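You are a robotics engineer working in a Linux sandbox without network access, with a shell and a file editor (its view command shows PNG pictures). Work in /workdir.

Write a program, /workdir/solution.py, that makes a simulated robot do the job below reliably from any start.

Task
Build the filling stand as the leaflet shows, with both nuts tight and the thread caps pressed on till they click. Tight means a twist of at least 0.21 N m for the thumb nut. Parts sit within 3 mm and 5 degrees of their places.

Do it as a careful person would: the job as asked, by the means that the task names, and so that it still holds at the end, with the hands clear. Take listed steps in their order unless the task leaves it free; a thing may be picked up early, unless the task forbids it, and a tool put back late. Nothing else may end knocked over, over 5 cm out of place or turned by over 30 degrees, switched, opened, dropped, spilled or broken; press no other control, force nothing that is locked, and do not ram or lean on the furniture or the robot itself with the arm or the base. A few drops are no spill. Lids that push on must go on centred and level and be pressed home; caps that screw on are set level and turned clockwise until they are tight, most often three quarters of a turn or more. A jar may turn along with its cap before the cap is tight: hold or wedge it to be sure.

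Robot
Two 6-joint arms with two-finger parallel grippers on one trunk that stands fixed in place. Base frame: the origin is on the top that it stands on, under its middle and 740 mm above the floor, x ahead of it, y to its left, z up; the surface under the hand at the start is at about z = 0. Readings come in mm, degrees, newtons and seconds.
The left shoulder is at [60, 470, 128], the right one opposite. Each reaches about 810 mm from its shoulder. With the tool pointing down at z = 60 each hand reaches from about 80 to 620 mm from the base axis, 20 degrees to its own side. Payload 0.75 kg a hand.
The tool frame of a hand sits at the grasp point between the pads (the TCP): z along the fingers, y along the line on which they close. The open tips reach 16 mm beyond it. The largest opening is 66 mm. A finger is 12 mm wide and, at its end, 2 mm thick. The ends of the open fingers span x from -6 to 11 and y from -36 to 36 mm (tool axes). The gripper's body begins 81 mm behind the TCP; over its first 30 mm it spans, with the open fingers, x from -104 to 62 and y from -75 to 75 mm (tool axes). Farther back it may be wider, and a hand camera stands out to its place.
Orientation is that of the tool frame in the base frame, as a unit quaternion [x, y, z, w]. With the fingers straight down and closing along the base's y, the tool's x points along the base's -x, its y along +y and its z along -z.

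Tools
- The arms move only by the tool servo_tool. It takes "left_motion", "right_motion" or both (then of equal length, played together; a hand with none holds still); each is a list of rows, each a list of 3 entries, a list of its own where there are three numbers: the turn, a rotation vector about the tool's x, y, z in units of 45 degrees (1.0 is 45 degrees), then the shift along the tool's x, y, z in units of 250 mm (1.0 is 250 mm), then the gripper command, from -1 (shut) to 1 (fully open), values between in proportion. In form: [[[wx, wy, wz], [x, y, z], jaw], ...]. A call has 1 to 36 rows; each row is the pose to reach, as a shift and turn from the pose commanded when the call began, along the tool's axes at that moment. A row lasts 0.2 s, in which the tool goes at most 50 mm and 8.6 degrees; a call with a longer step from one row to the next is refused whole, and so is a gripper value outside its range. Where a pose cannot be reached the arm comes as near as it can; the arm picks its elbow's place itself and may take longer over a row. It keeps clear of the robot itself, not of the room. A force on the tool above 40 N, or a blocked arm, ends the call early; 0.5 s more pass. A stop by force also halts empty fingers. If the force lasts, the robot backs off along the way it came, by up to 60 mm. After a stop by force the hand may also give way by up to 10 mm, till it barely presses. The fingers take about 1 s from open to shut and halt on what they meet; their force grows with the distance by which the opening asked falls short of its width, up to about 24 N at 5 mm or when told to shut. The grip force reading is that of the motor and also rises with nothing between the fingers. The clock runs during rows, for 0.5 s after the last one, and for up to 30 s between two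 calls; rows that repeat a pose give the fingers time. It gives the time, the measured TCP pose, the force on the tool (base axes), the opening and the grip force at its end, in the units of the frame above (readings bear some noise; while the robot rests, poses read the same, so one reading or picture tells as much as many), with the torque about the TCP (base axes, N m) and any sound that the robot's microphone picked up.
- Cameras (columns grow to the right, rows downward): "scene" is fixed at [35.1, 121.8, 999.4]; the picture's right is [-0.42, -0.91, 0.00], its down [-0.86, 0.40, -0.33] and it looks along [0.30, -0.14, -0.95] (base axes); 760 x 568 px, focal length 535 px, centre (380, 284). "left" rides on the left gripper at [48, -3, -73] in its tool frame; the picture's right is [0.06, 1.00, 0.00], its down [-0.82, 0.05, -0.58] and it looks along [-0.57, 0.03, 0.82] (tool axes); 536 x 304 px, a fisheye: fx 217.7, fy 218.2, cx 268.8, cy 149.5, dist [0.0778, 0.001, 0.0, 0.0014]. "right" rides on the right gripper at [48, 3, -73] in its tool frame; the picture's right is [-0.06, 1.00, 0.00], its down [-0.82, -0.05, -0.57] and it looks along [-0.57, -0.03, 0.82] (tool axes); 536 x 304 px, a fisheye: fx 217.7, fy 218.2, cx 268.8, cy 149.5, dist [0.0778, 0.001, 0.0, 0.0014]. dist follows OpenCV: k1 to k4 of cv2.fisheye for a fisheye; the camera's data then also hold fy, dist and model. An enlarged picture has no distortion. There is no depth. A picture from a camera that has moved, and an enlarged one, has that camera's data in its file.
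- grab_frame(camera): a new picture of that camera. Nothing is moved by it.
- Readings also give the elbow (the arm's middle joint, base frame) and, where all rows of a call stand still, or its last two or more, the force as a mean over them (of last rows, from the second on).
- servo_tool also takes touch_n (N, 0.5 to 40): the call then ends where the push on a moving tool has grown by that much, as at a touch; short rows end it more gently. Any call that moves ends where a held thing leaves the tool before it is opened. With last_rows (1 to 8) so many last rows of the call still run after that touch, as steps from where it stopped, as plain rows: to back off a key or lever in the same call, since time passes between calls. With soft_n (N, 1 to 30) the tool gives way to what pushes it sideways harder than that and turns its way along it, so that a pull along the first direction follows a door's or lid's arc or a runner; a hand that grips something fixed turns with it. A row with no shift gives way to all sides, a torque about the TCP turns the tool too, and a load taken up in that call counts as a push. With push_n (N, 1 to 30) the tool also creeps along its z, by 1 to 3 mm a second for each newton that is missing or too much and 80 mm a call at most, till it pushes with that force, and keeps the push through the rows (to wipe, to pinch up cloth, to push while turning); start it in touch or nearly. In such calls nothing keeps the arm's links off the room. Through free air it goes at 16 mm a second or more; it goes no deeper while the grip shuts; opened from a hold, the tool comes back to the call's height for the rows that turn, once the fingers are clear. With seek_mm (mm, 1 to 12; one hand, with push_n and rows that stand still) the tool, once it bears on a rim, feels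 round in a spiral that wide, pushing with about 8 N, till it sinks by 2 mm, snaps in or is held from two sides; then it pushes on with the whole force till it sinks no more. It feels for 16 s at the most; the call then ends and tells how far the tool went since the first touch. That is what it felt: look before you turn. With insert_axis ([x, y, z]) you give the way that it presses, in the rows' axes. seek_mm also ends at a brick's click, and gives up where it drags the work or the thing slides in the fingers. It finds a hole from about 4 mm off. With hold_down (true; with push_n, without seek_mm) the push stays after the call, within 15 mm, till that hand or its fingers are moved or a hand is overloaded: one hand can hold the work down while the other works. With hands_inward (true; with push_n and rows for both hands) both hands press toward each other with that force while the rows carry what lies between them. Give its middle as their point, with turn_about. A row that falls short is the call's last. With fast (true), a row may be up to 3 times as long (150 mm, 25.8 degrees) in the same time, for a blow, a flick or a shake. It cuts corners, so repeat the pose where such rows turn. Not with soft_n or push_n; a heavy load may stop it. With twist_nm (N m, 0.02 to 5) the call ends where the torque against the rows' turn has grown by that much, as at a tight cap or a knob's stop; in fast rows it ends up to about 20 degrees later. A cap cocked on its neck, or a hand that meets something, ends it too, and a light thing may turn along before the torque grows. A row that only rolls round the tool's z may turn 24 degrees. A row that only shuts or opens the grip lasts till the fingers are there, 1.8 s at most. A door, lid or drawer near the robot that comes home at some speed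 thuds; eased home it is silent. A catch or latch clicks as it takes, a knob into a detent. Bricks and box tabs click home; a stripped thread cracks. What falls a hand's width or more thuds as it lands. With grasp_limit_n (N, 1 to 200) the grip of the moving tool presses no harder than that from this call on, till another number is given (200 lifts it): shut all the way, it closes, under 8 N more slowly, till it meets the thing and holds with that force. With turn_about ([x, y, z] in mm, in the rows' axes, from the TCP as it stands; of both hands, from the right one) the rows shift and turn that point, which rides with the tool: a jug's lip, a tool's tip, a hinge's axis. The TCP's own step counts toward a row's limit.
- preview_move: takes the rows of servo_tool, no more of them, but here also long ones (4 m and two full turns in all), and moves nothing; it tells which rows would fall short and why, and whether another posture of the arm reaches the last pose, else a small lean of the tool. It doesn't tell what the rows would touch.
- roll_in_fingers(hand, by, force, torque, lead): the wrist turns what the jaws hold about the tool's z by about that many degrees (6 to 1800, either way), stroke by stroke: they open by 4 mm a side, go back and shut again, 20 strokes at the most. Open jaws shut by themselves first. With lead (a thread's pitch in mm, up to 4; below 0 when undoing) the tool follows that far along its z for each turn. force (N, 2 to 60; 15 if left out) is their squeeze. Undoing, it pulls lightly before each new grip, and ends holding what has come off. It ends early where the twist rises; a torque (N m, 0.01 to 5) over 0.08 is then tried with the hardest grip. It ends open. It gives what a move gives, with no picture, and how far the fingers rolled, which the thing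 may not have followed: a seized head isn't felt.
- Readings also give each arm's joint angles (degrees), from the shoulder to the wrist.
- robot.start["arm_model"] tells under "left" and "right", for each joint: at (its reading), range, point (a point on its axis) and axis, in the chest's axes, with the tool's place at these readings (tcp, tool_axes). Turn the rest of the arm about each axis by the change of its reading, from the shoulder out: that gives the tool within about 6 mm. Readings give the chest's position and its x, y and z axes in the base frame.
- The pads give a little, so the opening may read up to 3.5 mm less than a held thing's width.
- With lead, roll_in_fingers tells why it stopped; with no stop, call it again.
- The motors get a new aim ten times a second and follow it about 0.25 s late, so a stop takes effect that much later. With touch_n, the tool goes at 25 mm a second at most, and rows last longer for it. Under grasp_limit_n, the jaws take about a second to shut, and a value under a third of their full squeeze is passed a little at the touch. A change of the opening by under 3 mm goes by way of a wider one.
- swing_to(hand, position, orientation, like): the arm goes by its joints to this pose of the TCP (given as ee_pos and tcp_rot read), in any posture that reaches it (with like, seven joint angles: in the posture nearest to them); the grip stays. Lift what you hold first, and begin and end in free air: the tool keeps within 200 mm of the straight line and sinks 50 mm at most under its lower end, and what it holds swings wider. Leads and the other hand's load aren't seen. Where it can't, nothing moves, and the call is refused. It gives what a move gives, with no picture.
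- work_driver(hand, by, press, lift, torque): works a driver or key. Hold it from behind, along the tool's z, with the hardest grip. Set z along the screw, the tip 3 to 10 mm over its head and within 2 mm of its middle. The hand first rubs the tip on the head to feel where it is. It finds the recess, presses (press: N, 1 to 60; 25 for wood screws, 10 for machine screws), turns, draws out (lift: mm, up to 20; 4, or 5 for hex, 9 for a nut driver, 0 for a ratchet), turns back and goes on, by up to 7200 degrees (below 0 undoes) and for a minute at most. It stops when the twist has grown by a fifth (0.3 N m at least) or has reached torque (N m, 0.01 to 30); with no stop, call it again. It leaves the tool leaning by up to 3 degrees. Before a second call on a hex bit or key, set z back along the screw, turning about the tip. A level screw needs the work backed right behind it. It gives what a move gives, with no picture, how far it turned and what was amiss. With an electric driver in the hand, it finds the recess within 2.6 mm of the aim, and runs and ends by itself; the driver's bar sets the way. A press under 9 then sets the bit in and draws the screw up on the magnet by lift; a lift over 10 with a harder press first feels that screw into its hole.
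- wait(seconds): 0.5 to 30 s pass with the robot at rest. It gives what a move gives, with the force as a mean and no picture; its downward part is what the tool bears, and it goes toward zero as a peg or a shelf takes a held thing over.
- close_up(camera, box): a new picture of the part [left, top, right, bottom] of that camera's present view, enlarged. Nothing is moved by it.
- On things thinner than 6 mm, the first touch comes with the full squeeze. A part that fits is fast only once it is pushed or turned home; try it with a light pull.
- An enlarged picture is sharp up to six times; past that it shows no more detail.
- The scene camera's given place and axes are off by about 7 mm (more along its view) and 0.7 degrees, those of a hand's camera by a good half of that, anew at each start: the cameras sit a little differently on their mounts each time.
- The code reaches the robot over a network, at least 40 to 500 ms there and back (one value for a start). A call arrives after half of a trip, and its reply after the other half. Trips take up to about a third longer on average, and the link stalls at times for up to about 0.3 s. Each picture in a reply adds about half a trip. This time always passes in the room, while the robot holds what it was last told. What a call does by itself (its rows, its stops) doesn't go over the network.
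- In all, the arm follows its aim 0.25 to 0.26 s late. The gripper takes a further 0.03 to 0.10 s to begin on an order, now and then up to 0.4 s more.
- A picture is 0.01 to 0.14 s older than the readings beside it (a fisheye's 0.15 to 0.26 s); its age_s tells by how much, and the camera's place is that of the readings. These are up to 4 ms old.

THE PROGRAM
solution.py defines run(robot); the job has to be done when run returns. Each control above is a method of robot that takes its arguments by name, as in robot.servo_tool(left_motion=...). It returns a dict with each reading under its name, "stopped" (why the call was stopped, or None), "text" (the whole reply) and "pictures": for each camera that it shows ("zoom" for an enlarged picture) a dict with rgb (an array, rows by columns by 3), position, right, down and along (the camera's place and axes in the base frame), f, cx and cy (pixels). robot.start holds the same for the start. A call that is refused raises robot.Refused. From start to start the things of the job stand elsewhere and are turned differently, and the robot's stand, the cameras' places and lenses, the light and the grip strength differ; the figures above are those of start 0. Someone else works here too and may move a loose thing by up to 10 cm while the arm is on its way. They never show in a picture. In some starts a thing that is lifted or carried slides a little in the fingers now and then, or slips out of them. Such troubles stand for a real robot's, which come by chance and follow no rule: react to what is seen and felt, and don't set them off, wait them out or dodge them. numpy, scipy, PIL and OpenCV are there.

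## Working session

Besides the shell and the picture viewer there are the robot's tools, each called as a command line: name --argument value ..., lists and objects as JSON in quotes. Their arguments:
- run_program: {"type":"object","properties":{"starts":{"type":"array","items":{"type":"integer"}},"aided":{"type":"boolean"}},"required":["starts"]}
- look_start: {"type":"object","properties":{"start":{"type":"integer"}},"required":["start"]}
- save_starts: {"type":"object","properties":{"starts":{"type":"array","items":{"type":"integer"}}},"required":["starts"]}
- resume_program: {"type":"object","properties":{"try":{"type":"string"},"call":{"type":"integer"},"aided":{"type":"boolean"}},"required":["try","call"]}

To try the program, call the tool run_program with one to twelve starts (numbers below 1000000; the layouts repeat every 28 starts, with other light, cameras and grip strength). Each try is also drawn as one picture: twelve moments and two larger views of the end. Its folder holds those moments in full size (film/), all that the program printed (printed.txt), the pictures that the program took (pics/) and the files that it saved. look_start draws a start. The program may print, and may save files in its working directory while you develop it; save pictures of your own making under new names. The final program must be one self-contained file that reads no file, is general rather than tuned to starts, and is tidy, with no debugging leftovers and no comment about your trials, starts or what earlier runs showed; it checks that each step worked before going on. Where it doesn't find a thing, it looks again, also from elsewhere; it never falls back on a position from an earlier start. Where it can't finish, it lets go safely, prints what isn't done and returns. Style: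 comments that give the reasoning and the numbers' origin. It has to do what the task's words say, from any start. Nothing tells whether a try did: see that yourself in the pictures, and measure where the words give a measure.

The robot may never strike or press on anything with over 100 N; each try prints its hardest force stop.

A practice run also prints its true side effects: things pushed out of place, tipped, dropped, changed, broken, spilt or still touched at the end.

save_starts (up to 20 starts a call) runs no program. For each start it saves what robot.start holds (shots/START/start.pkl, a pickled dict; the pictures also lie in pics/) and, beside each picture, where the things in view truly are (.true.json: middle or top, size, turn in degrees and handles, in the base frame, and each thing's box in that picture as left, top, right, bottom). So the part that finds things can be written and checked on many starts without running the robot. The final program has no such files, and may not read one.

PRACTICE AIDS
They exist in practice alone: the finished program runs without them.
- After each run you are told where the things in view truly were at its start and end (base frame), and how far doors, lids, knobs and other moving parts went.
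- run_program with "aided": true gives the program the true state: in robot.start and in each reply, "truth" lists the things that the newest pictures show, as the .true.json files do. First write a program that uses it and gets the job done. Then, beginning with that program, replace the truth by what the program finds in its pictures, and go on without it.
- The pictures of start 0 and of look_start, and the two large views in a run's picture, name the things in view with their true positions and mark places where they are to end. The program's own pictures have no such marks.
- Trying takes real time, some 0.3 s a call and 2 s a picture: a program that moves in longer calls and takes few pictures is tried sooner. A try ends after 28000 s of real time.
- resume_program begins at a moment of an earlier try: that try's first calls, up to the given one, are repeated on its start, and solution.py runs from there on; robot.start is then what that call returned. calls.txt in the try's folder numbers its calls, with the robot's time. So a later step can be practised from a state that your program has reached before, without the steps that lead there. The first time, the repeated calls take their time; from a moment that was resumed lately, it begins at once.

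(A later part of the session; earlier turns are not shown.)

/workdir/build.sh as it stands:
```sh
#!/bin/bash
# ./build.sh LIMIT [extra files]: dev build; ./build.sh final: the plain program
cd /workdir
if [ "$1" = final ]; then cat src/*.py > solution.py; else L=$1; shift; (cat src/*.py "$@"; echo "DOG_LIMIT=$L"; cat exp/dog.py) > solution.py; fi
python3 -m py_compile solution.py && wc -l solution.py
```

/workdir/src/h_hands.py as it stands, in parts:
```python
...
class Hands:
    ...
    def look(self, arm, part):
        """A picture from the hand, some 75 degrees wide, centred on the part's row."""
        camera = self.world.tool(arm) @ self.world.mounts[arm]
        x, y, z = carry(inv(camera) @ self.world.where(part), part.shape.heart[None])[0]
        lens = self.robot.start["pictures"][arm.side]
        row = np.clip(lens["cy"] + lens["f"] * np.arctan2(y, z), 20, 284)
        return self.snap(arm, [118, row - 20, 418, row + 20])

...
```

```bash
cd /workdir; ./build.sh 6000 exp/trace.py; free -m; nproc
```

```text
1982 solution.py
               total        used        free      shared  buff/cache   available
Mem:            3987         298        3772          13          81        3688
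Swap:              0           0           0
2
```

run_program --starts '[35,37,38,39,40,41,42,44,45,46]' --aided true

```text
start 35: the program ran to its end; ended at 1625 s after 943 calls; force stops 0; side effects: none; picture: runs/017_start35/film.png
truly, at the start (base frame, mm): stand base middle [313.0, -140.0, 111.0], turned -90.0 degrees; drip tray middle [421.0, -140.0, 11.0], turned -90.0 degrees; uncapped bottle middle [496.0, -322.0, 77.0], turned -154.0 degrees; filling funnel middle [42.0, 152.0, 39.0], turned 102.0 degrees; funnel rail middle [509.0, -115.0, 18.0], turned -90.0 degrees; uncapped bottle middle [145.0, -336.0, 77.0], turned -28.0 degrees; filling funnel middle [93.0, 9.0, 39.0], turned -96.0 degrees; strainer middle [130.0, -252.0, 9.0], turned 121.0 degrees; strainer middle [466.0, -403.0, 9.0], turned -15.0 degrees; uncapped bottle middle [391.0, -475.0, 77.0], turned 101.0 degrees; filling funnel middle [80.0, -98.0, 39.0], turned 83.0 degrees; funnel lid middle [435.0, 178.0, 13.0], turned 121.0 degrees; funnel lid middle [504.0, 283.0, 13.0], turned -135.0 degrees; spacer middle [236.0, -120.0, 25.0], turned 133.0 degrees; strainer middle [252.0, -456.0, 9.0], turned 16.0 degrees; spacer middle [360.0, -371.0, 25.0], turned -3.0 degrees
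truly, at the end (base frame, mm): stand base middle [313.0, -140.0, 111.0], turned -90.0 degrees; drip tray middle [313.0, -141.0, 25.0], turned -90.0 degrees; uncapped bottle middle [314.0, -207.0, 95.0], turned -123.0 degrees; filling funnel middle [314.0, -73.0, 199.0], turned -166.0 degrees; funnel rail middle [313.0, -140.0, 188.0], turned 90.0 degrees; uncapped bottle middle [314.0, -71.0, 95.0], turned -27.0 degrees; filling funnel middle [313.0, -139.0, 199.0], turned -27.0 degrees; strainer middle [314.0, -138.0, 227.0], turned 91.0 degrees; strainer middle [315.0, -72.0, 227.0], turned 20.0 degrees; uncapped bottle middle [313.0, -140.0, 95.0], turned 117.0 degrees; filling funnel middle [313.0, -207.0, 199.0], turned 53.0 degrees; funnel lid middle [314.0, -207.0, 244.0], turned 61.0 degrees; funnel lid middle [315.0, -74.0, 244.0], turned -74.0 degrees; spacer middle [313.0, -13.0, 159.0], turned 177.0 degrees; spacer middle [312.0, -268.0, 159.0], turned 9.0 degrees; funnel lid middle [314.0, -138.0, 244.0], turned 63.0 degrees
The filling stand is built.
real 3061 s, cpu 124 s, 943 calls, 298 MB

start 37: the program ran to its end; ended at 1683 s after 876 calls; force stops 0; side effects: none; picture: runs/017_start37/film.png
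truly, at the start (base frame, mm): stand base middle [321.0, -128.0, 111.0], turned -88.0 degrees; drip tray middle [418.0, -168.0, 11.0], turned -88.0 degrees; uncapped bottle middle [156.0, -4.0, 77.0], turned 169.0 degrees; filling funnel middle [335.0, 100.0, 41.0], turned -87.0 degrees; funnel rail middle [504.0, -146.0, 18.0], turned -93.0 degrees; uncapped bottle middle [489.0, -430.0, 77.0], turned 26.0 degrees; filling funnel middle [423.0, 105.0, 41.0], turned -87.0 degrees; strainer middle [261.0, -436.0, 9.0], turned 103.0 degrees; strainer middle [493.0, -344.0, 9.0], turned -89.0 degrees; uncapped bottle middle [389.0, -347.0, 77.0], turned 49.0 degrees; filling funnel middle [215.0, 222.0, 39.0], turned -147.0 degrees; funnel lid middle [624.0, 196.0, 13.0], turned -49.0 degrees; funnel lid middle [430.0, 215.0, 13.0], turned 101.0 degrees; spacer middle [136.0, 64.0, 25.0], turned -140.0 degrees; strainer middle [139.0, -210.0, 9.0], turned -138.0 degrees; spacer middle [259.0, -337.0, 25.0], turned -97.0 degrees
truly, at the end (base frame, mm): stand base middle [321.0, -128.0, 111.0], turned -88.0 degrees; drip tray middle [321.0, -129.0, 25.0], turned -88.0 degrees; uncapped bottle middle [321.0, -130.0, 95.0], turned 141.0 degrees; filling funnel middle [319.0, -62.0, 199.0], turned 20.0 degrees; funnel rail middle [320.0, -129.0, 188.0], turned -88.0 degrees; uncapped bottle middle [323.0, -197.0, 95.0], turned 73.0 degrees; filling funnel middle [320.0, -128.0, 199.0], turned 4.0 degrees; strainer middle [319.0, -62.0, 227.0], turned -97.0 degrees; uncapped bottle middle [320.0, -60.0, 95.0], turned 96.0 degrees; filling funnel middle [324.0, -196.0, 199.0], turned 169.0 degrees; funnel lid middle [324.0, -195.0, 244.0], turned -123.0 degrees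; funnel lid middle [318.0, -62.0, 244.0], turned 147.0 degrees; spacer middle [317.0, -1.0, 159.0], turned -143.0 degrees; strainer middle [325.0, -195.0, 227.0], turned -165.0 degrees; spacer middle [324.0, -257.0, 159.0], turned -81.0 degrees; funnel lid middle [320.0, -129.0, 244.0], turned 29.0 degrees
strainer: the fingers met 0 mm instead of the strainer
The filling stand is built.
real 3018 s, cpu 133 s, 876 calls, 298 MB

start 38: the program ran to its end; ended at 1942 s after 1060 calls; force stops 1, the hardest at 40 N; side effects: none; picture: runs/017_start38/film.png
truly, at the start (base frame, mm): stand base middle [312.0, -119.0, 111.0], turned -92.0 degrees; drip tray middle [428.0, -115.0, 11.0], turned -90.0 degrees; uncapped bottle middle [554.0, -403.0, 77.0], turned 109.0 degrees; filling funnel middle [654.0, 170.0, 39.0], turned -4.0 degrees; funnel rail middle [500.0, -104.0, 18.0], turned -91.0 degrees; uncapped bottle middle [89.0, -151.0, 77.0], turned 50.0 degrees; filling funnel middle [505.0, 168.0, 39.0], turned -31.0 degrees; strainer middle [319.0, -425.0, 9.0], turned -58.0 degrees; strainer middle [137.0, -340.0, 9.0], turned 107.0 degrees; uncapped bottle middle [249.0, -341.0, 77.0], turned -49.0 degrees; filling funnel middle [260.0, 97.0, 41.0], turned -90.0 degrees; funnel lid middle [414.0, 209.0, 13.0], turned -104.0 degrees; funnel lid middle [65.0, 148.0, 13.0], turned -124.0 degrees; spacer middle [314.0, -319.0, 25.0], turned -9.0 degrees; strainer middle [494.0, -296.0, 9.0], turned 100.0 degrees; spacer middle [436.0, -417.0, 25.0], turned -14.0 degrees
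truly, at the end (base frame, mm): stand base middle [311.0, -118.0, 111.0], turned -93.0 degrees; drip tray middle [311.0, -119.0, 25.0], turned -92.0 degrees; uncapped bottle middle [308.0, -187.0, 95.0], turned 151.0 degrees; filling funnel middle [314.0, -52.0, 199.0], turned -38.0 degrees; funnel rail middle [311.0, -119.0, 188.0], turned -93.0 degrees; uncapped bottle middle [310.0, -119.0, 95.0], turned 19.0 degrees; filling funnel middle [311.0, -119.0, 199.0], turned -68.0 degrees; uncapped bottle middle [314.0, -54.0, 95.0], turned -36.0 degrees; filling funnel middle [309.0, -187.0, 199.0], turned -118.0 degrees; funnel lid middle [309.0, -187.0, 244.0], turned -151.0 degrees; funnel lid middle [315.0, -53.0, 244.0], turned -156.0 degrees; spacer middle [305.0, -247.0, 159.0], turned -26.0 degrees; spacer middle [317.0, 9.0, 159.0], turned -12.0 degrees; funnel lid middle [312.0, -118.0, 244.0], turned -158.0 degrees; thumb nut middle [317.0, 9.0, 200.0], turned 19.0 degrees; thread cap middle [306.0, -246.0, 220.0], turned 28.0 degrees
funnel: the funnel is not where it was
lid: no hand finds a way to bring a lid to its place
lid: no hand finds a way to bring a lid to its place
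lid: no hand finds a way to bring a lid to its place
lid: no hand finds a way to bring a lid to its place
lid: no hand finds a way to bring a lid to its place
Not done: lid
real 3535 s, cpu 180 s, 1060 calls, 373 MB

start 39: the program ran to its end; ended at 1744 s after 794 calls; force stops 0; side effects: none; picture: runs/017_start39/film.png
truly, at the start (base frame, mm): stand base middle [296.0, -103.0, 111.0], turned -81.0 degrees; drip tray middle [422.0, -155.0, 11.0], turned -94.0 degrees; uncapped bottle middle [465.0, -460.0, 77.0], turned 178.0 degrees; filling funnel middle [348.0, 97.0, 41.0], turned -90.0 degrees; funnel rail middle [509.0, -115.0, 18.0], turned -90.0 degrees; uncapped bottle middle [387.0, -396.0, 77.0], turned 2.0 degrees; filling funnel middle [556.0, 245.0, 39.0], turned 76.0 degrees; strainer middle [296.0, -321.0, 9.0], turned 161.0 degrees; strainer middle [534.0, -452.0, 9.0], turned 174.0 degrees; uncapped bottle middle [469.0, -357.0, 77.0], turned -138.0 degrees; filling funnel middle [151.0, 47.0, 39.0], turned -74.0 degrees; funnel lid middle [320.0, 192.0, 13.0], turned 123.0 degrees; funnel lid middle [469.0, 185.0, 13.0], turned -94.0 degrees; spacer middle [428.0, 14.0, 25.0], turned 169.0 degrees; strainer middle [300.0, -412.0, 9.0], turned -18.0 degrees; spacer middle [122.0, -94.0, 25.0], turned -85.0 degrees
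truly, at the end (base frame, mm): stand base middle [295.0, -103.0, 111.0], turned -82.0 degrees; drip tray middle [295.0, -103.0, 25.0], turned -81.0 degrees; uncapped bottle middle [304.0, -171.0, 95.0], turned -128.0 degrees; filling funnel middle [287.0, -36.0, 199.0], turned 24.0 degrees; funnel rail middle [296.0, -104.0, 188.0], turned 98.0 degrees; uncapped bottle middle [285.0, -34.0, 95.0], turned 55.0 degrees; filling funnel middle [297.0, -104.0, 199.0], turned 85.0 degrees; strainer middle [298.0, -104.0, 227.0], turned -86.0 degrees; uncapped bottle middle [294.0, -102.0, 95.0], turned -98.0 degrees; filling funnel middle [306.0, -171.0, 199.0], turned -81.0 degrees; funnel lid middle [307.0, -170.0, 244.0], turned 146.0 degrees; funnel lid middle [287.0, -37.0, 244.0], turned -71.0 degrees; spacer middle [277.0, 23.0, 159.0], turned 146.0 degrees; strainer middle [306.0, -170.0, 227.0], turned 21.0 degrees; spacer middle [313.0, -230.0, 159.0], turned -121.0 degrees; funnel lid middle [297.0, -105.0, 244.0], turned 167.0 degrees
The filling stand is built.
real 3133 s, cpu 107 s, 794 calls, 301 MB

start 40: the program ran to its end; ended at 1210 s after 460 calls; force stops 0; side effects: none; picture: runs/017_start40/film.png
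truly, at the start (base frame, mm): stand base middle [318.0, -115.0, 111.0], turned -90.0 degrees; drip tray middle [428.0, -115.0, 11.0], turned -90.0 degrees; uncapped bottle middle [256.0, -349.0, 77.0], turned -39.0 degrees; filling funnel middle [142.0, -18.0, 39.0], turned -32.0 degrees; funnel rail middle [500.0, -148.0, 18.0], turned -91.0 degrees; uncapped bottle middle [484.0, -455.0, 77.0], turned 103.0 degrees; filling funnel middle [436.0, 97.0, 41.0], turned -90.0 degrees; strainer middle [222.0, -247.0, 9.0], turned -68.0 degrees; strainer middle [435.0, -351.0, 9.0], turned -78.0 degrees; uncapped bottle middle [340.0, -356.0, 77.0], turned -16.0 degrees; filling funnel middle [491.0, 288.0, 39.0], turned 171.0 degrees; funnel lid middle [383.0, 211.0, 13.0], turned -53.0 degrees; funnel lid middle [518.0, 146.0, 13.0], turned 80.0 degrees; spacer middle [124.0, -255.0, 25.0], turned 122.0 degrees; strainer middle [245.0, -455.0, 9.0], turned 81.0 degrees; spacer middle [422.0, 32.0, 25.0], turned 72.0 degrees
truly, at the end (base frame, mm): stand base middle [318.0, -115.0, 111.0], turned -90.0 degrees; drip tray middle [356.0, -115.0, 25.0], turned -91.0 degrees; uncapped bottle middle [256.0, -349.0, 77.0], turned -39.0 degrees; filling funnel middle [142.0, -18.0, 39.0], turned -32.0 degrees; funnel rail middle [510.0, -148.0, 18.0], turned -91.0 degrees; uncapped bottle middle [484.0, -455.0, 77.0], turned 103.0 degrees; filling funnel middle [436.0, 97.0, 41.0], turned -90.0 degrees; strainer middle [222.0, -247.0, 9.0], turned -68.0 degrees; strainer middle [435.0, -351.0, 9.0], turned -78.0 degrees; uncapped bottle middle [340.0, -356.0, 77.0], turned -16.0 degrees; filling funnel middle [491.0, 288.0, 39.0], turned 171.0 degrees; funnel lid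 middle [383.0, 211.0, 13.0], turned -53.0 degrees; funnel lid middle [518.0, 146.0, 13.0], turned 80.0 degrees; spacer middle [124.0, -255.0, 25.0], turned 122.0 degrees; strainer middle [245.0, -455.0, 9.0], turned 81.0 degrees; spacer middle [422.0, 32.0, 25.0], turned 72.0 degrees
tray: the tray has slipped out of the fingers
tray: the fingers met 38 mm instead of the tray
tray: the fingers met 40 mm instead of the tray
tray: no hand finds a way to bring a tray to its place
tray: no hand finds a way to bring a tray to its place
tray: no hand finds a way to bring a tray to its place
tray: no hand finds a way to bring a tray to its place
tray: no hand finds a way to bring a tray to its place
Not done: tray, bottle, spacer, rail, nut, cap, funnel, strainer, lid
real 2122 s, cpu 259 s, 460 calls, 321 MB

start 41: the program ran to its end; ended at 1788 s after 925 calls; force stops 1, the hardest at 40 N; side effects: none; picture: runs/017_start41/film.png
truly, at the start (base frame, mm): stand base middle [326.0, -102.0, 111.0], turned -89.0 degrees; drip tray middle [431.0, -66.0, 11.0], turned -89.0 degrees; uncapped bottle middle [162.0, -318.0, 77.0], turned 168.0 degrees; filling funnel middle [373.0, 108.0, 41.0], turned -92.0 degrees; funnel rail middle [509.0, -115.0, 18.0], turned -90.0 degrees; uncapped bottle middle [104.0, -271.0, 77.0], turned 54.0 degrees; filling funnel middle [89.0, 109.0, 39.0], turned -41.0 degrees; strainer middle [447.0, -318.0, 9.0], turned 85.0 degrees; strainer middle [315.0, -392.0, 9.0], turned -92.0 degrees; uncapped bottle middle [527.0, -430.0, 77.0], turned 16.0 degrees; filling funnel middle [218.0, -213.0, 39.0], turned -174.0 degrees; funnel lid middle [187.0, 166.0, 13.0], turned -45.0 degrees; funnel lid middle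 [462.0, 238.0, 13.0], turned 133.0 degrees; spacer middle [214.0, -52.0, 25.0], turned 175.0 degrees; strainer middle [344.0, -320.0, 9.0], turned -173.0 degrees; spacer middle [217.0, -1.0, 25.0], turned 137.0 degrees
truly, at the end (base frame, mm): stand base middle [328.0, -102.0, 111.0], turned -89.0 degrees; drip tray middle [327.0, -102.0, 25.0], turned 91.0 degrees; uncapped bottle middle [326.0, -33.0, 95.0], turned 169.0 degrees; filling funnel middle [328.0, -34.0, 199.0], turned 30.0 degrees; funnel rail middle [328.0, -102.0, 188.0], turned -89.0 degrees; uncapped bottle middle [327.0, -101.0, 95.0], turned 25.0 degrees; filling funnel middle [328.0, -101.0, 199.0], turned 109.0 degrees; strainer middle [328.0, -33.0, 227.0], turned 102.0 degrees; strainer middle [327.0, -102.0, 227.0], turned -46.0 degrees; uncapped bottle middle [328.0, -170.0, 95.0], turned 46.0 degrees; filling funnel middle [330.0, -169.0, 199.0], turned 172.0 degrees; funnel lid middle [330.0, -168.0, 244.0], turned -59.0 degrees; funnel lid middle [328.0, -33.0, 244.0], turned 44.0 degrees; spacer middle [327.0, 26.0, 159.0], turned -171.0 degrees; strainer middle [330.0, -168.0, 227.0], turned -82.0 degrees; spacer middle [328.0, -231.0, 159.0], turned 110.0 degrees
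tray: the tray has slipped out of the fingers
The filling stand is built.
real 3227 s, cpu 125 s, 925 calls, 316 MB

start 42: the program ran to its end; ended at 1481 s after 806 calls; force stops 0; side effects: none; picture: runs/017_start42/film.png
truly, at the start (base frame, mm): stand base middle [312.0, -155.0, 111.0], turned -93.0 degrees; drip tray middle [413.0, -181.0, 11.0], turned -90.0 degrees; uncapped bottle middle [455.0, -462.0, 77.0], turned 44.0 degrees; filling funnel middle [348.0, 97.0, 41.0], turned -90.0 degrees; funnel rail middle [498.0, -124.0, 18.0], turned -91.0 degrees; uncapped bottle middle [161.0, -366.0, 77.0], turned 150.0 degrees; filling funnel middle [488.0, 89.0, 39.0], turned 161.0 degrees; strainer middle [468.0, -345.0, 9.0], turned 87.0 degrees; strainer middle [607.0, -387.0, 9.0], turned -123.0 degrees; uncapped bottle middle [178.0, -154.0, 77.0], turned -152.0 degrees; filling funnel middle [106.0, -30.0, 39.0], turned -141.0 degrees; funnel lid middle [346.0, 218.0, 13.0], turned -88.0 degrees; funnel lid middle [444.0, 194.0, 13.0], turned -120.0 degrees; spacer middle [305.0, -349.0, 25.0], turned 47.0 degrees; strainer middle [87.0, -274.0, 9.0], turned -121.0 degrees; spacer middle [313.0, -480.0, 25.0], turned 39.0 degrees
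truly, at the end (base frame, mm): stand base middle [312.0, -155.0, 111.0], turned -93.0 degrees; drip tray middle [311.0, -156.0, 25.0], turned -93.0 degrees; uncapped bottle middle [307.0, -223.0, 95.0], turned 86.0 degrees; filling funnel middle [315.0, -86.0, 199.0], turned -80.0 degrees; funnel rail middle [312.0, -155.0, 188.0], turned -93.0 degrees; uncapped bottle middle [314.0, -88.0, 95.0], turned 162.0 degrees; filling funnel middle [312.0, -154.0, 199.0], turned 142.0 degrees; strainer middle [314.0, -85.0, 227.0], turned 143.0 degrees; uncapped bottle middle [310.0, -156.0, 95.0], turned -171.0 degrees; filling funnel middle [309.0, -222.0, 199.0], turned -129.0 degrees; funnel lid middle [309.0, -221.0, 244.0], turned -124.0 degrees; funnel lid middle [315.0, -87.0, 244.0], turned -63.0 degrees; spacer middle [318.0, -28.0, 159.0], turned 75.0 degrees; strainer middle [312.0, -154.0, 227.0], turned -154.0 degrees; spacer middle [305.0, -283.0, 159.0], turned 7.0 degrees; funnel lid middle [312.0, -153.0, 244.0], turned 152.0 degrees
The filling stand is built.
real 2920 s, cpu 111 s, 806 calls, 297 MB

start 44: the program ran to its end; ended at 1526 s after 839 calls; force stops 1, the hardest at 40 N; side effects: none; picture: runs/017_start44/film.png
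truly, at the start (base frame, mm): stand base middle [308.0, -132.0, 111.0], turned -94.0 degrees; drip tray middle [424.0, -112.0, 11.0], turned -86.0 degrees; uncapped bottle middle [270.0, -345.0, 77.0], turned -94.0 degrees; filling funnel middle [483.0, 99.0, 39.0], turned -93.0 degrees; funnel rail middle [509.0, -115.0, 18.0], turned -90.0 degrees; uncapped bottle middle [531.0, -455.0, 77.0], turned 75.0 degrees; filling funnel middle [115.0, 142.0, 39.0], turned -12.0 degrees; strainer middle [358.0, -462.0, 9.0], turned 148.0 degrees; strainer middle [434.0, -397.0, 9.0], turned -92.0 degrees; uncapped bottle middle [351.0, -355.0, 77.0], turned -164.0 degrees; filling funnel middle [135.0, 23.0, 39.0], turned -153.0 degrees; funnel lid middle [449.0, 234.0, 13.0], turned 2.0 degrees; funnel lid middle [539.0, 224.0, 13.0], turned -39.0 degrees; spacer middle [89.0, -195.0, 25.0], turned -1.0 degrees; strainer middle [189.0, -450.0, 9.0], turned -145.0 degrees; spacer middle [193.0, -144.0, 25.0], turned 50.0 degrees
truly, at the end (base frame, mm): stand base middle [306.0, -131.0, 111.0], turned -94.0 degrees; drip tray middle [306.0, -132.0, 25.0], turned -93.0 degrees; uncapped bottle middle [311.0, -64.0, 95.0], turned -67.0 degrees; filling funnel middle [312.0, -64.0, 199.0], turned -159.0 degrees; funnel rail middle [307.0, -131.0, 188.0], turned -94.0 degrees; uncapped bottle middle [303.0, -200.0, 95.0], turned 132.0 degrees; filling funnel middle [307.0, -130.0, 199.0], turned -75.0 degrees; strainer middle [304.0, -197.0, 227.0], turned 146.0 degrees; strainer middle [307.0, -131.0, 227.0], turned -49.0 degrees; uncapped bottle middle [307.0, -132.0, 95.0], turned -132.0 degrees; filling funnel middle [303.0, -198.0, 199.0], turned 174.0 degrees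; funnel lid middle [304.0, -197.0, 244.0], turned -61.0 degrees; funnel lid middle [311.0, -64.0, 244.0], turned -11.0 degrees; spacer middle [298.0, -259.0, 159.0], turned -49.0 degrees; strainer middle [312.0, -63.0, 227.0], turned 64.0 degrees; spacer middle [314.0, -3.0, 159.0], turned 62.0 degrees
strainer: the right arm was stopped: it fell short
The filling stand is built.
real 2886 s, cpu 121 s, 839 calls, 301 MB

start 45: the program ran to its end; ended at 1515 s after 837 calls; force stops 0; side effects: none; picture: runs/017_start45/film.png
truly, at the start (base frame, mm): stand base middle [318.0, -115.0, 111.0], turned -90.0 degrees; drip tray middle [415.0, -79.0, 11.0], turned -87.0 degrees; uncapped bottle middle [378.0, -452.0, 77.0], turned -165.0 degrees; filling funnel middle [564.0, 160.0, 39.0], turned -106.0 degrees; funnel rail middle [500.0, -142.0, 18.0], turned -91.0 degrees; uncapped bottle middle [459.0, -389.0, 77.0], turned -116.0 degrees; filling funnel middle [399.0, 94.0, 41.0], turned -88.0 degrees; strainer middle [513.0, -475.0, 9.0], turned -101.0 degrees; strainer middle [283.0, -387.0, 9.0], turned -27.0 degrees; uncapped bottle middle [415.0, -301.0, 77.0], turned -114.0 degrees; filling funnel middle [244.0, 186.0, 39.0], turned 85.0 degrees; funnel lid middle [413.0, 209.0, 13.0], turned -106.0 degrees; funnel lid middle [511.0, 259.0, 13.0], turned 144.0 degrees; spacer middle [191.0, -350.0, 25.0], turned -136.0 degrees; strainer middle [224.0, -252.0, 9.0], turned 165.0 degrees; spacer middle [352.0, -390.0, 25.0], turned 148.0 degrees
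truly, at the end (base frame, mm): stand base middle [318.0, -115.0, 111.0], turned -90.0 degrees; drip tray middle [317.0, -116.0, 25.0], turned -90.0 degrees; uncapped bottle middle [317.0, -184.0, 95.0], turned -120.0 degrees; filling funnel middle [319.0, -47.0, 199.0], turned -121.0 degrees; funnel rail middle [318.0, -114.0, 188.0], turned -90.0 degrees; uncapped bottle middle [317.0, -116.0, 95.0], turned -86.0 degrees; filling funnel middle [317.0, -115.0, 199.0], turned -16.0 degrees; strainer middle [319.0, -182.0, 227.0], turned -175.0 degrees; strainer middle [320.0, -47.0, 227.0], turned 48.0 degrees; uncapped bottle middle [317.0, -46.0, 95.0], turned -69.0 degrees; filling funnel middle [319.0, -181.0, 199.0], turned 71.0 degrees; funnel lid middle [319.0, -180.0, 244.0], turned -166.0 degrees; funnel lid middle [319.0, -48.0, 244.0], turned 158.0 degrees; spacer middle [317.0, -243.0, 159.0], turned -130.0 degrees; strainer middle [316.0, -114.0, 227.0], turned 57.0 degrees; spacer middle [318.0, 13.0, 159.0], turned -122.0 degrees
The filling stand is built.
real 2885 s, cpu 121 s, 837 calls, 298 MB

start 46: the program ran to its end; ended at 1549 s after 892 calls; force stops 0; side effects: none; picture: runs/017_start46/film.png
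truly, at the start (base frame, mm): stand base middle [318.0, -115.0, 111.0], turned -90.0 degrees; drip tray middle [417.0, -157.0, 11.0], turned -91.0 degrees; uncapped bottle middle [259.0, -444.0, 77.0], turned 87.0 degrees; filling funnel middle [198.0, -167.0, 39.0], turned 23.0 degrees; funnel rail middle [502.0, -150.0, 18.0], turned -92.0 degrees; uncapped bottle middle [222.0, -285.0, 77.0], turned 49.0 degrees; filling funnel middle [171.0, 199.0, 39.0], turned -122.0 degrees; strainer middle [523.0, -403.0, 9.0], turned -81.0 degrees; strainer middle [328.0, -424.0, 9.0], turned -12.0 degrees; uncapped bottle middle [411.0, -430.0, 77.0], turned 24.0 degrees; filling funnel middle [529.0, 247.0, 39.0], turned 141.0 degrees; funnel lid middle [281.0, 205.0, 13.0], turned -26.0 degrees; funnel lid middle [384.0, 225.0, 13.0], turned -125.0 degrees; spacer middle [443.0, -14.0, 25.0], turned 164.0 degrees; strainer middle [92.0, -316.0, 9.0], turned -110.0 degrees; spacer middle [160.0, -307.0, 25.0], turned -15.0 degrees
truly, at the end (base frame, mm): stand base middle [318.0, -115.0, 111.0], turned -90.0 degrees; drip tray middle [318.0, -115.0, 25.0], turned -90.0 degrees; uncapped bottle middle [317.0, -116.0, 95.0], turned 132.0 degrees; filling funnel middle [319.0, -47.0, 199.0], turned -23.0 degrees; funnel rail middle [318.0, -114.0, 188.0], turned -90.0 degrees; uncapped bottle middle [319.0, -46.0, 95.0], turned 63.0 degrees; filling funnel middle [317.0, -113.0, 199.0], turned -107.0 degrees; strainer middle [319.0, -47.0, 227.0], turned -37.0 degrees; uncapped bottle middle [318.0, -184.0, 95.0], turned 72.0 degrees; filling funnel middle [319.0, -183.0, 199.0], turned 7.0 degrees; funnel lid middle [319.0, -182.0, 244.0], turned -41.0 degrees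; funnel lid middle [320.0, -48.0, 244.0], turned -83.0 degrees; spacer middle [318.0, 13.0, 159.0], turned 163.0 degrees; spacer middle [317.0, -243.0, 159.0], turned -28.0 degrees; funnel lid middle [317.0, -112.0, 244.0], turned -128.0 degrees; thumb nut middle [318.0, 13.0, 200.0], turned 170.0 degrees
funnel: the funnel has slipped out of the fingers
The filling stand is built.
real 3019 s, cpu 127 s, 892 calls, 373 MB
```

```bash
cd /workdir; wc -l src/*; ls runs | tail -20; cat build.sh
```

```text
    82 src/a_geometry.py
   186 src/b_arm.py
   160 src/c_shapes.py
    70 src/d_view.py
   287 src/e_world.py
   244 src/f_find.py
   254 src/g_plan.py
   305 src/h_hands.py
   225 src/i_job.py
  1813 total
014_start7
015_start0
015_start1
015_start15
015_start2
015_start3
015_start4
015_start6
015_start8
016_start0
017_start35
017_start37
017_start38
017_start39
017_start40
017_start41
017_start42
017_start44
017_start45
017_start46
#!/bin/bash
# ./build.sh LIMIT [extra files]: dev build; ./build.sh final: the plain program
cd /workdir
if [ "$1" = final ]; then cat src/*.py > solution.py; else L=$1; shift; (cat src/*.py "$@"; echo "DOG_LIMIT=$L"; cat exp/dog.py) > solution.py; fi
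python3 -m py_compile solution.py && wc -l solution.py
```

```bash
cd /workdir; cat src/i_job.py
```

```text
# ----------------------------------------------------------------------------------------- job

STEPS = ("tray", "bottle", "spacer", "rail", "nut", "cap", "funnel", "strainer", "lid")      # as on the leaflet
FLAT = ("base", "tray", "rail")
# Where the hands look from: x, y, z of the TCP, then heading, lean and roll. Each spot of the
# table shows from three sides or more, and the fingers pass over the finished stand.
LOOKOUTS = {
    "right": [(230, -300, 330, 35, 10, 0), (340, -230, 320, 125, 0, 0), (290, -110, 310, 70, 25, 0),
              (300, -220, 360, 20, 5, -20), (340, -270, 320, -50, 0, 0), (400, -400, 320, 10, 10, 0),
              (210, -400, 320, -60, 0, 0), (200, -240, 310, 165, 0, 0)],
    "left": [(340, 220, 320, -20, 5, 0), (420, 230, 320, 0, 15, 0), (290, 110, 310, -70, 20, 0),
             (230, 140, 350, -25, 10, -15), (210, 210, 320, -150, 0, 0)]}
MOVED = spread(45, 0, 0, 9)         # by someone else
NUT_HOME = SHOULDER + 50 + 8        # on the post's shoulder stand the spacer and the rail


class Job:
    """Finds the things and goes through the leaflet's steps."""

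    def __init__(self, robot):
        self.robot, self.hands = robot, Hands(robot)
        self.world, self.arms = self.hands.world, self.hands.arms
        self.base, self.tray, self.rail, self.leaflet = map(self.world.add, (*FLAT, "leaflet"))
        for kind, (count, *_) in LOOSE.items():
            for _ in range(count):
                self.world.add(kind)
        self.hues, self.surveys, self.plan = None, 0, None

    def all(self, kind):
        return [part for part in self.world.parts if part.kind == kind]

    def pictures(self):
        """The table from the scene camera, whole and in six tiles, and from the free hands.
        Every survey looks from somewhat other places than the one before."""
        hands = self.hands
        for arm in self.arms:
            hands.park(arm)
        scene = [self.world.view(self.robot.grab_frame(camera="scene")["pictures"]["scene"])]
        for x, y in itertools.product((190, 510), (-410, -115, 180)):
            scene.append(hands.overlook(np.array(list(itertools.product((x - 150, x + 150), (y - 140, y + 140), (0, 60)))), 0))
        close, aside = [], np.sin(2.0 * self.surveys)
        for arm in self.arms:
            for x, y, z, heading, lean, roll in () if arm.load else LOOKOUTS[arm.side]:
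                with contextlib.suppress(Trouble):
                    arm.opening = WIDEST
                    hands.travel(arm, pose([x - 30 * abs(aside), y, z], pointing_down((heading + 20 * aside) * DEG, lean * DEG, roll * DEG)))
                    close.append(hands.snap(arm, [110, 0, 426, 130]))
        self.surveys += 1
        return scene, close

    def recheck(self, views, parts):
        """Loses the parts that no longer show where they were; gives those that had been seated."""
        seated = []
        for part in parts:
            if part.T is not None and not isinstance(part.holder, Arm) and not (part.holder and part.sure):
                T, holder, part.T = self.world.on_holder(part), part.holder, None
                doubt = MISSED / 2 if holder else FALLEN if T[2, 2] < 0.9 else STANDING + spread(0, 0, 0, 1) * bool(part.shape.boxes)
                if not holder and T[2, 2] >= 0.9 and not part.shape.boxes:
                    T = pose(T[:3, 3] * [1, 1, 0])      # or the errors of one survey after another would add up
                if not try_pose(self.world, views, part, T, doubt, holder) and part.seated:
                    seated.append((part, T, holder))
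            part.sure = True
        return seated

    def calibrate(self, scene, close):
        """Base, tray and rail have long sharp edges. Fitting them in all pictures tells the errors
        of the cameras and arms. Pictures that show most go first, and misfits get further turns."""
        world = self.world
        flat = [part for part in world.placed() if part.kind in FLAT and not isinstance(part.holder, Arm)]
        views = pending = scene + sorted(close, key=lambda view: -sum(map(len, world.edges(view, flat, world.x))))
        for _ in range(3):
            pending = [view for view in pending if (world.fit(view, flat, 0.4) < 0.4).any()]
        if self.surveys == 1:
            world.P *= 4            # the first fits were made about a poor guess, so they count for less
            for view in views:
                world.fit(view, flat, 0.4)

    def survey(self):
        """Looks at the whole table: checks what is known, and searches for what isn't."""
        world, (scene, close) = self.world, self.pictures()
        views = scene[1:] + close
        flat = [self.base, self.tray, self.rail]
        were = {part: world.where(part)[:2, 3] for part in flat if part in world.placed()}
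        built = self.tray.holder is self.base
        for doubt in (MOVED / 3, MOVED) * built:
            world.refit(scene[0], [part for part in world.stand() if not part.shape.clear], doubt, 0)
        seated = self.recheck(scene, flat[built:])
        self.base.sure = True
        for part in flat:
            if part.T is None:
                # A thing that was seen before has been moved by 100 mm at the most.
                region = were[part][:, None] + [-130, 130] if part in were else ((180, 620), (-320, 100))
                T = find_flat(world, scene[:1], part.kind, region, 24 if self.surveys == 1 else 90)
                if T is not None:
                    world.put(part, T, spread(10, 0.5 if part is self.rail else 0.1, 0.05, 2))
                    part.seated = False
        if self.base.T is None:
            raise Trouble("the base is not to be seen")
        self.calibrate(scene, close)
        if self.leaflet.T is None:
            T = find_flat(world, scene[:1] + close[:3], "leaflet", self.base.T[:2, 3:] + [[180, 330], [-140, 140]], 24)
            if T is not None:
                world.put(self.leaflet, T, spread(3, 1, 1, 1))
                world.fit(scene[0], [self.leaflet])
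        seated += self.recheck(views, [part for part in world.parts if part.kind in LOOSE])
        for kind in LOOSE:
            find_loose(world, views, kind)
        # A part that was felt to be down in its seat, and is nowhere else, is merely hidden there.
        for part, T, holder in seated:
            part.seated = part.T is None
            if part.seated:
                world.put(part, T, MISSED / 4, holder)
        if self.hues is None and self.leaflet.T is not None:
            self.hues = colours_on_leaflet(world, views, self.leaflet)
        world.clutter = Clutter(world, views)

    def by_colour(self, kind):
        """Funnels or lids in the order of the leaflet's colours, from left to right."""
        parts = sorted(self.all(kind), key=lambda part: part.hue)
        return [parts[rank] for rank in np.argsort(np.argsort(self.hues))]

    def seats(self, kind):
        """Where the parts of a step go. The heights are those at which the parts come to rest."""
        at = lambda x, z: pose([x, 0, z])
        if kind in ("funnel", "lid"):
            holders = [self.rail] * 3 if kind == "funnel" else self.by_colour("funnel")
            places = [at(x, -23) for x in POCKETS] if kind == "funnel" else [at(0, 71.5)] * 3
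            return [Seat(holder, T, [part]) for holder, T, part in zip(holders, places, self.by_colour(kind))]
        places = {"tray": [(self.base, at(0, PLATE))], "bottle": [(self.tray, at(x, 4)) for x in POCKETS],
                  "spacer": [(self.base, at(x, SHOULDER)) for x in POSTS], "rail": [(self.base, at(0, SHOULDER + 50))],
                  "nut": [(self.base, at(x, NUT_HOME + RUN_DOWN)) for x in POSTS],
                  "cap": [(self.base, at(x, STUD_TOP - 10)) for x in POSTS],
                  "strainer": [(funnel, at(0, 58)) for funnel in self.all("funnel")]}[kind]
        return [Seat(holder, T, self.all(kind)) for holder, T in places]

    def advance(self, kind):
        """Does the next thing that this step needs; tells whether the step is complete."""
        world, hands = self.world, self.hands
        needed = [self.base, self.leaflet] + self.all(kind)
        if not all(part.sure for part in world.parts) or any(part.T is None for part in needed) or (kind == "funnel" and not self.hues):
            self.survey()
            return False
        if self.plan and self.plan.arm.load:
            # What would not go in gets one more go, then is set down to be taken anew.
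            plan, self.plan = self.plan, self.set_down(self.plan)
            hands.place(plan)
            return False
        for nut in self.all("nut"):
            if nut.seated and not nut.fast:
                hands.tighten(nut, NUT_HOME)
                return False
        seats = [seat for seat in self.seats(kind) if not any(p.seated and p is occupant(world, seat) for p in seat.takers)]
        if seats:
            self.plan = choose(world, seats)
            hands.pick(self.plan)
            hands.place(self.plan)
        return not seats

    def set_down(self, plan):
        """The plan with the part's old place for a seat, or else the nearest free spot of the table."""
        world, part = self.world, plan.part
        spots = [] if part.shape.boxes else free_spots(world, part, world.where(part)[None, :3, 3], 12)
        if world.vacant(carry(part.origin, part.shape.skin)).all():
            spots.insert(0, Seat(None, part.origin, [part]))
        costs = [Grasps(world, plan.arm, part, spot.T, None, False).costs[plan.grip] for spot in spots]
        merits = [max(cost.min(), 2 * RELAY) for cost in costs]
        if not np.isfinite(merits).any():
            return plan
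        return plan._replace(seat=spots[np.argmin(merits)], place_spin=costs[np.argmin(merits)].argmin())

    def draw_back(self):
        """After a trouble, any hand that is low goes straight up."""
        for arm in self.arms:
            with contextlib.suppress(Trouble):
                if not arm.load and arm.opening < 1:
                    arm.grip(min(arm.width + 14, WIDEST))
                if self.world.tool(arm)[2, 3] < 290:
                    self.hands.lift(arm, min(310 - self.world.tool(arm)[2, 3], 60 if self.surveys else 200))

    def step(self, kind):
        """Works at a step until it is complete. If the same trouble comes twice running, the model
        may be wrong, so the table is surveyed again; after five times it is given up."""
        troubles = []
        for _ in range(26):
            try:
                if self.advance(kind):
                    return True
            except (Trouble, ValueError, IndexError, self.robot.Refused) as trouble:
                print(f"{kind}: {trouble}")
                troubles.append(str(trouble))
                self.draw_back()
                if troubles[-5:] == troubles[-1:] * 5:
                    break
                self.base.sure &= troubles[-2:] != troubles[-1:] * 2
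        return False

    def lids_are_on(self):
        """A last look from above, since a hand may have knocked one lid while it set the next."""
        with contextlib.suppress(Trouble):
            for arm in self.arms:
                self.hands.park(arm)
            for lid in self.all("lid"):
                view = self.hands.overlook(carry(self.world.where(lid), lid.shape.skin), 25)
                lid.sure = self.world.refit(view, [lid], MISSED / 4, SEEN) >= SEEN
        return self.step("lid")

    def build(self):
        for arm in self.arms:
            arm.regain_aim()
        self.draw_back()
        undone = list(itertools.dropwhile(self.step, STEPS))
        if not undone and not self.lids_are_on():
            undone = ["lid"]
        for arm in self.arms:
            with contextlib.suppress(Trouble):
                if arm.load:
                    self.hands.place(self.set_down(self.plan))
                self.hands.park(arm)
        print("Not done: " + ", ".join(undone) if undone else "The filling stand is built.")


def run(robot):
    Job(robot).build()
```

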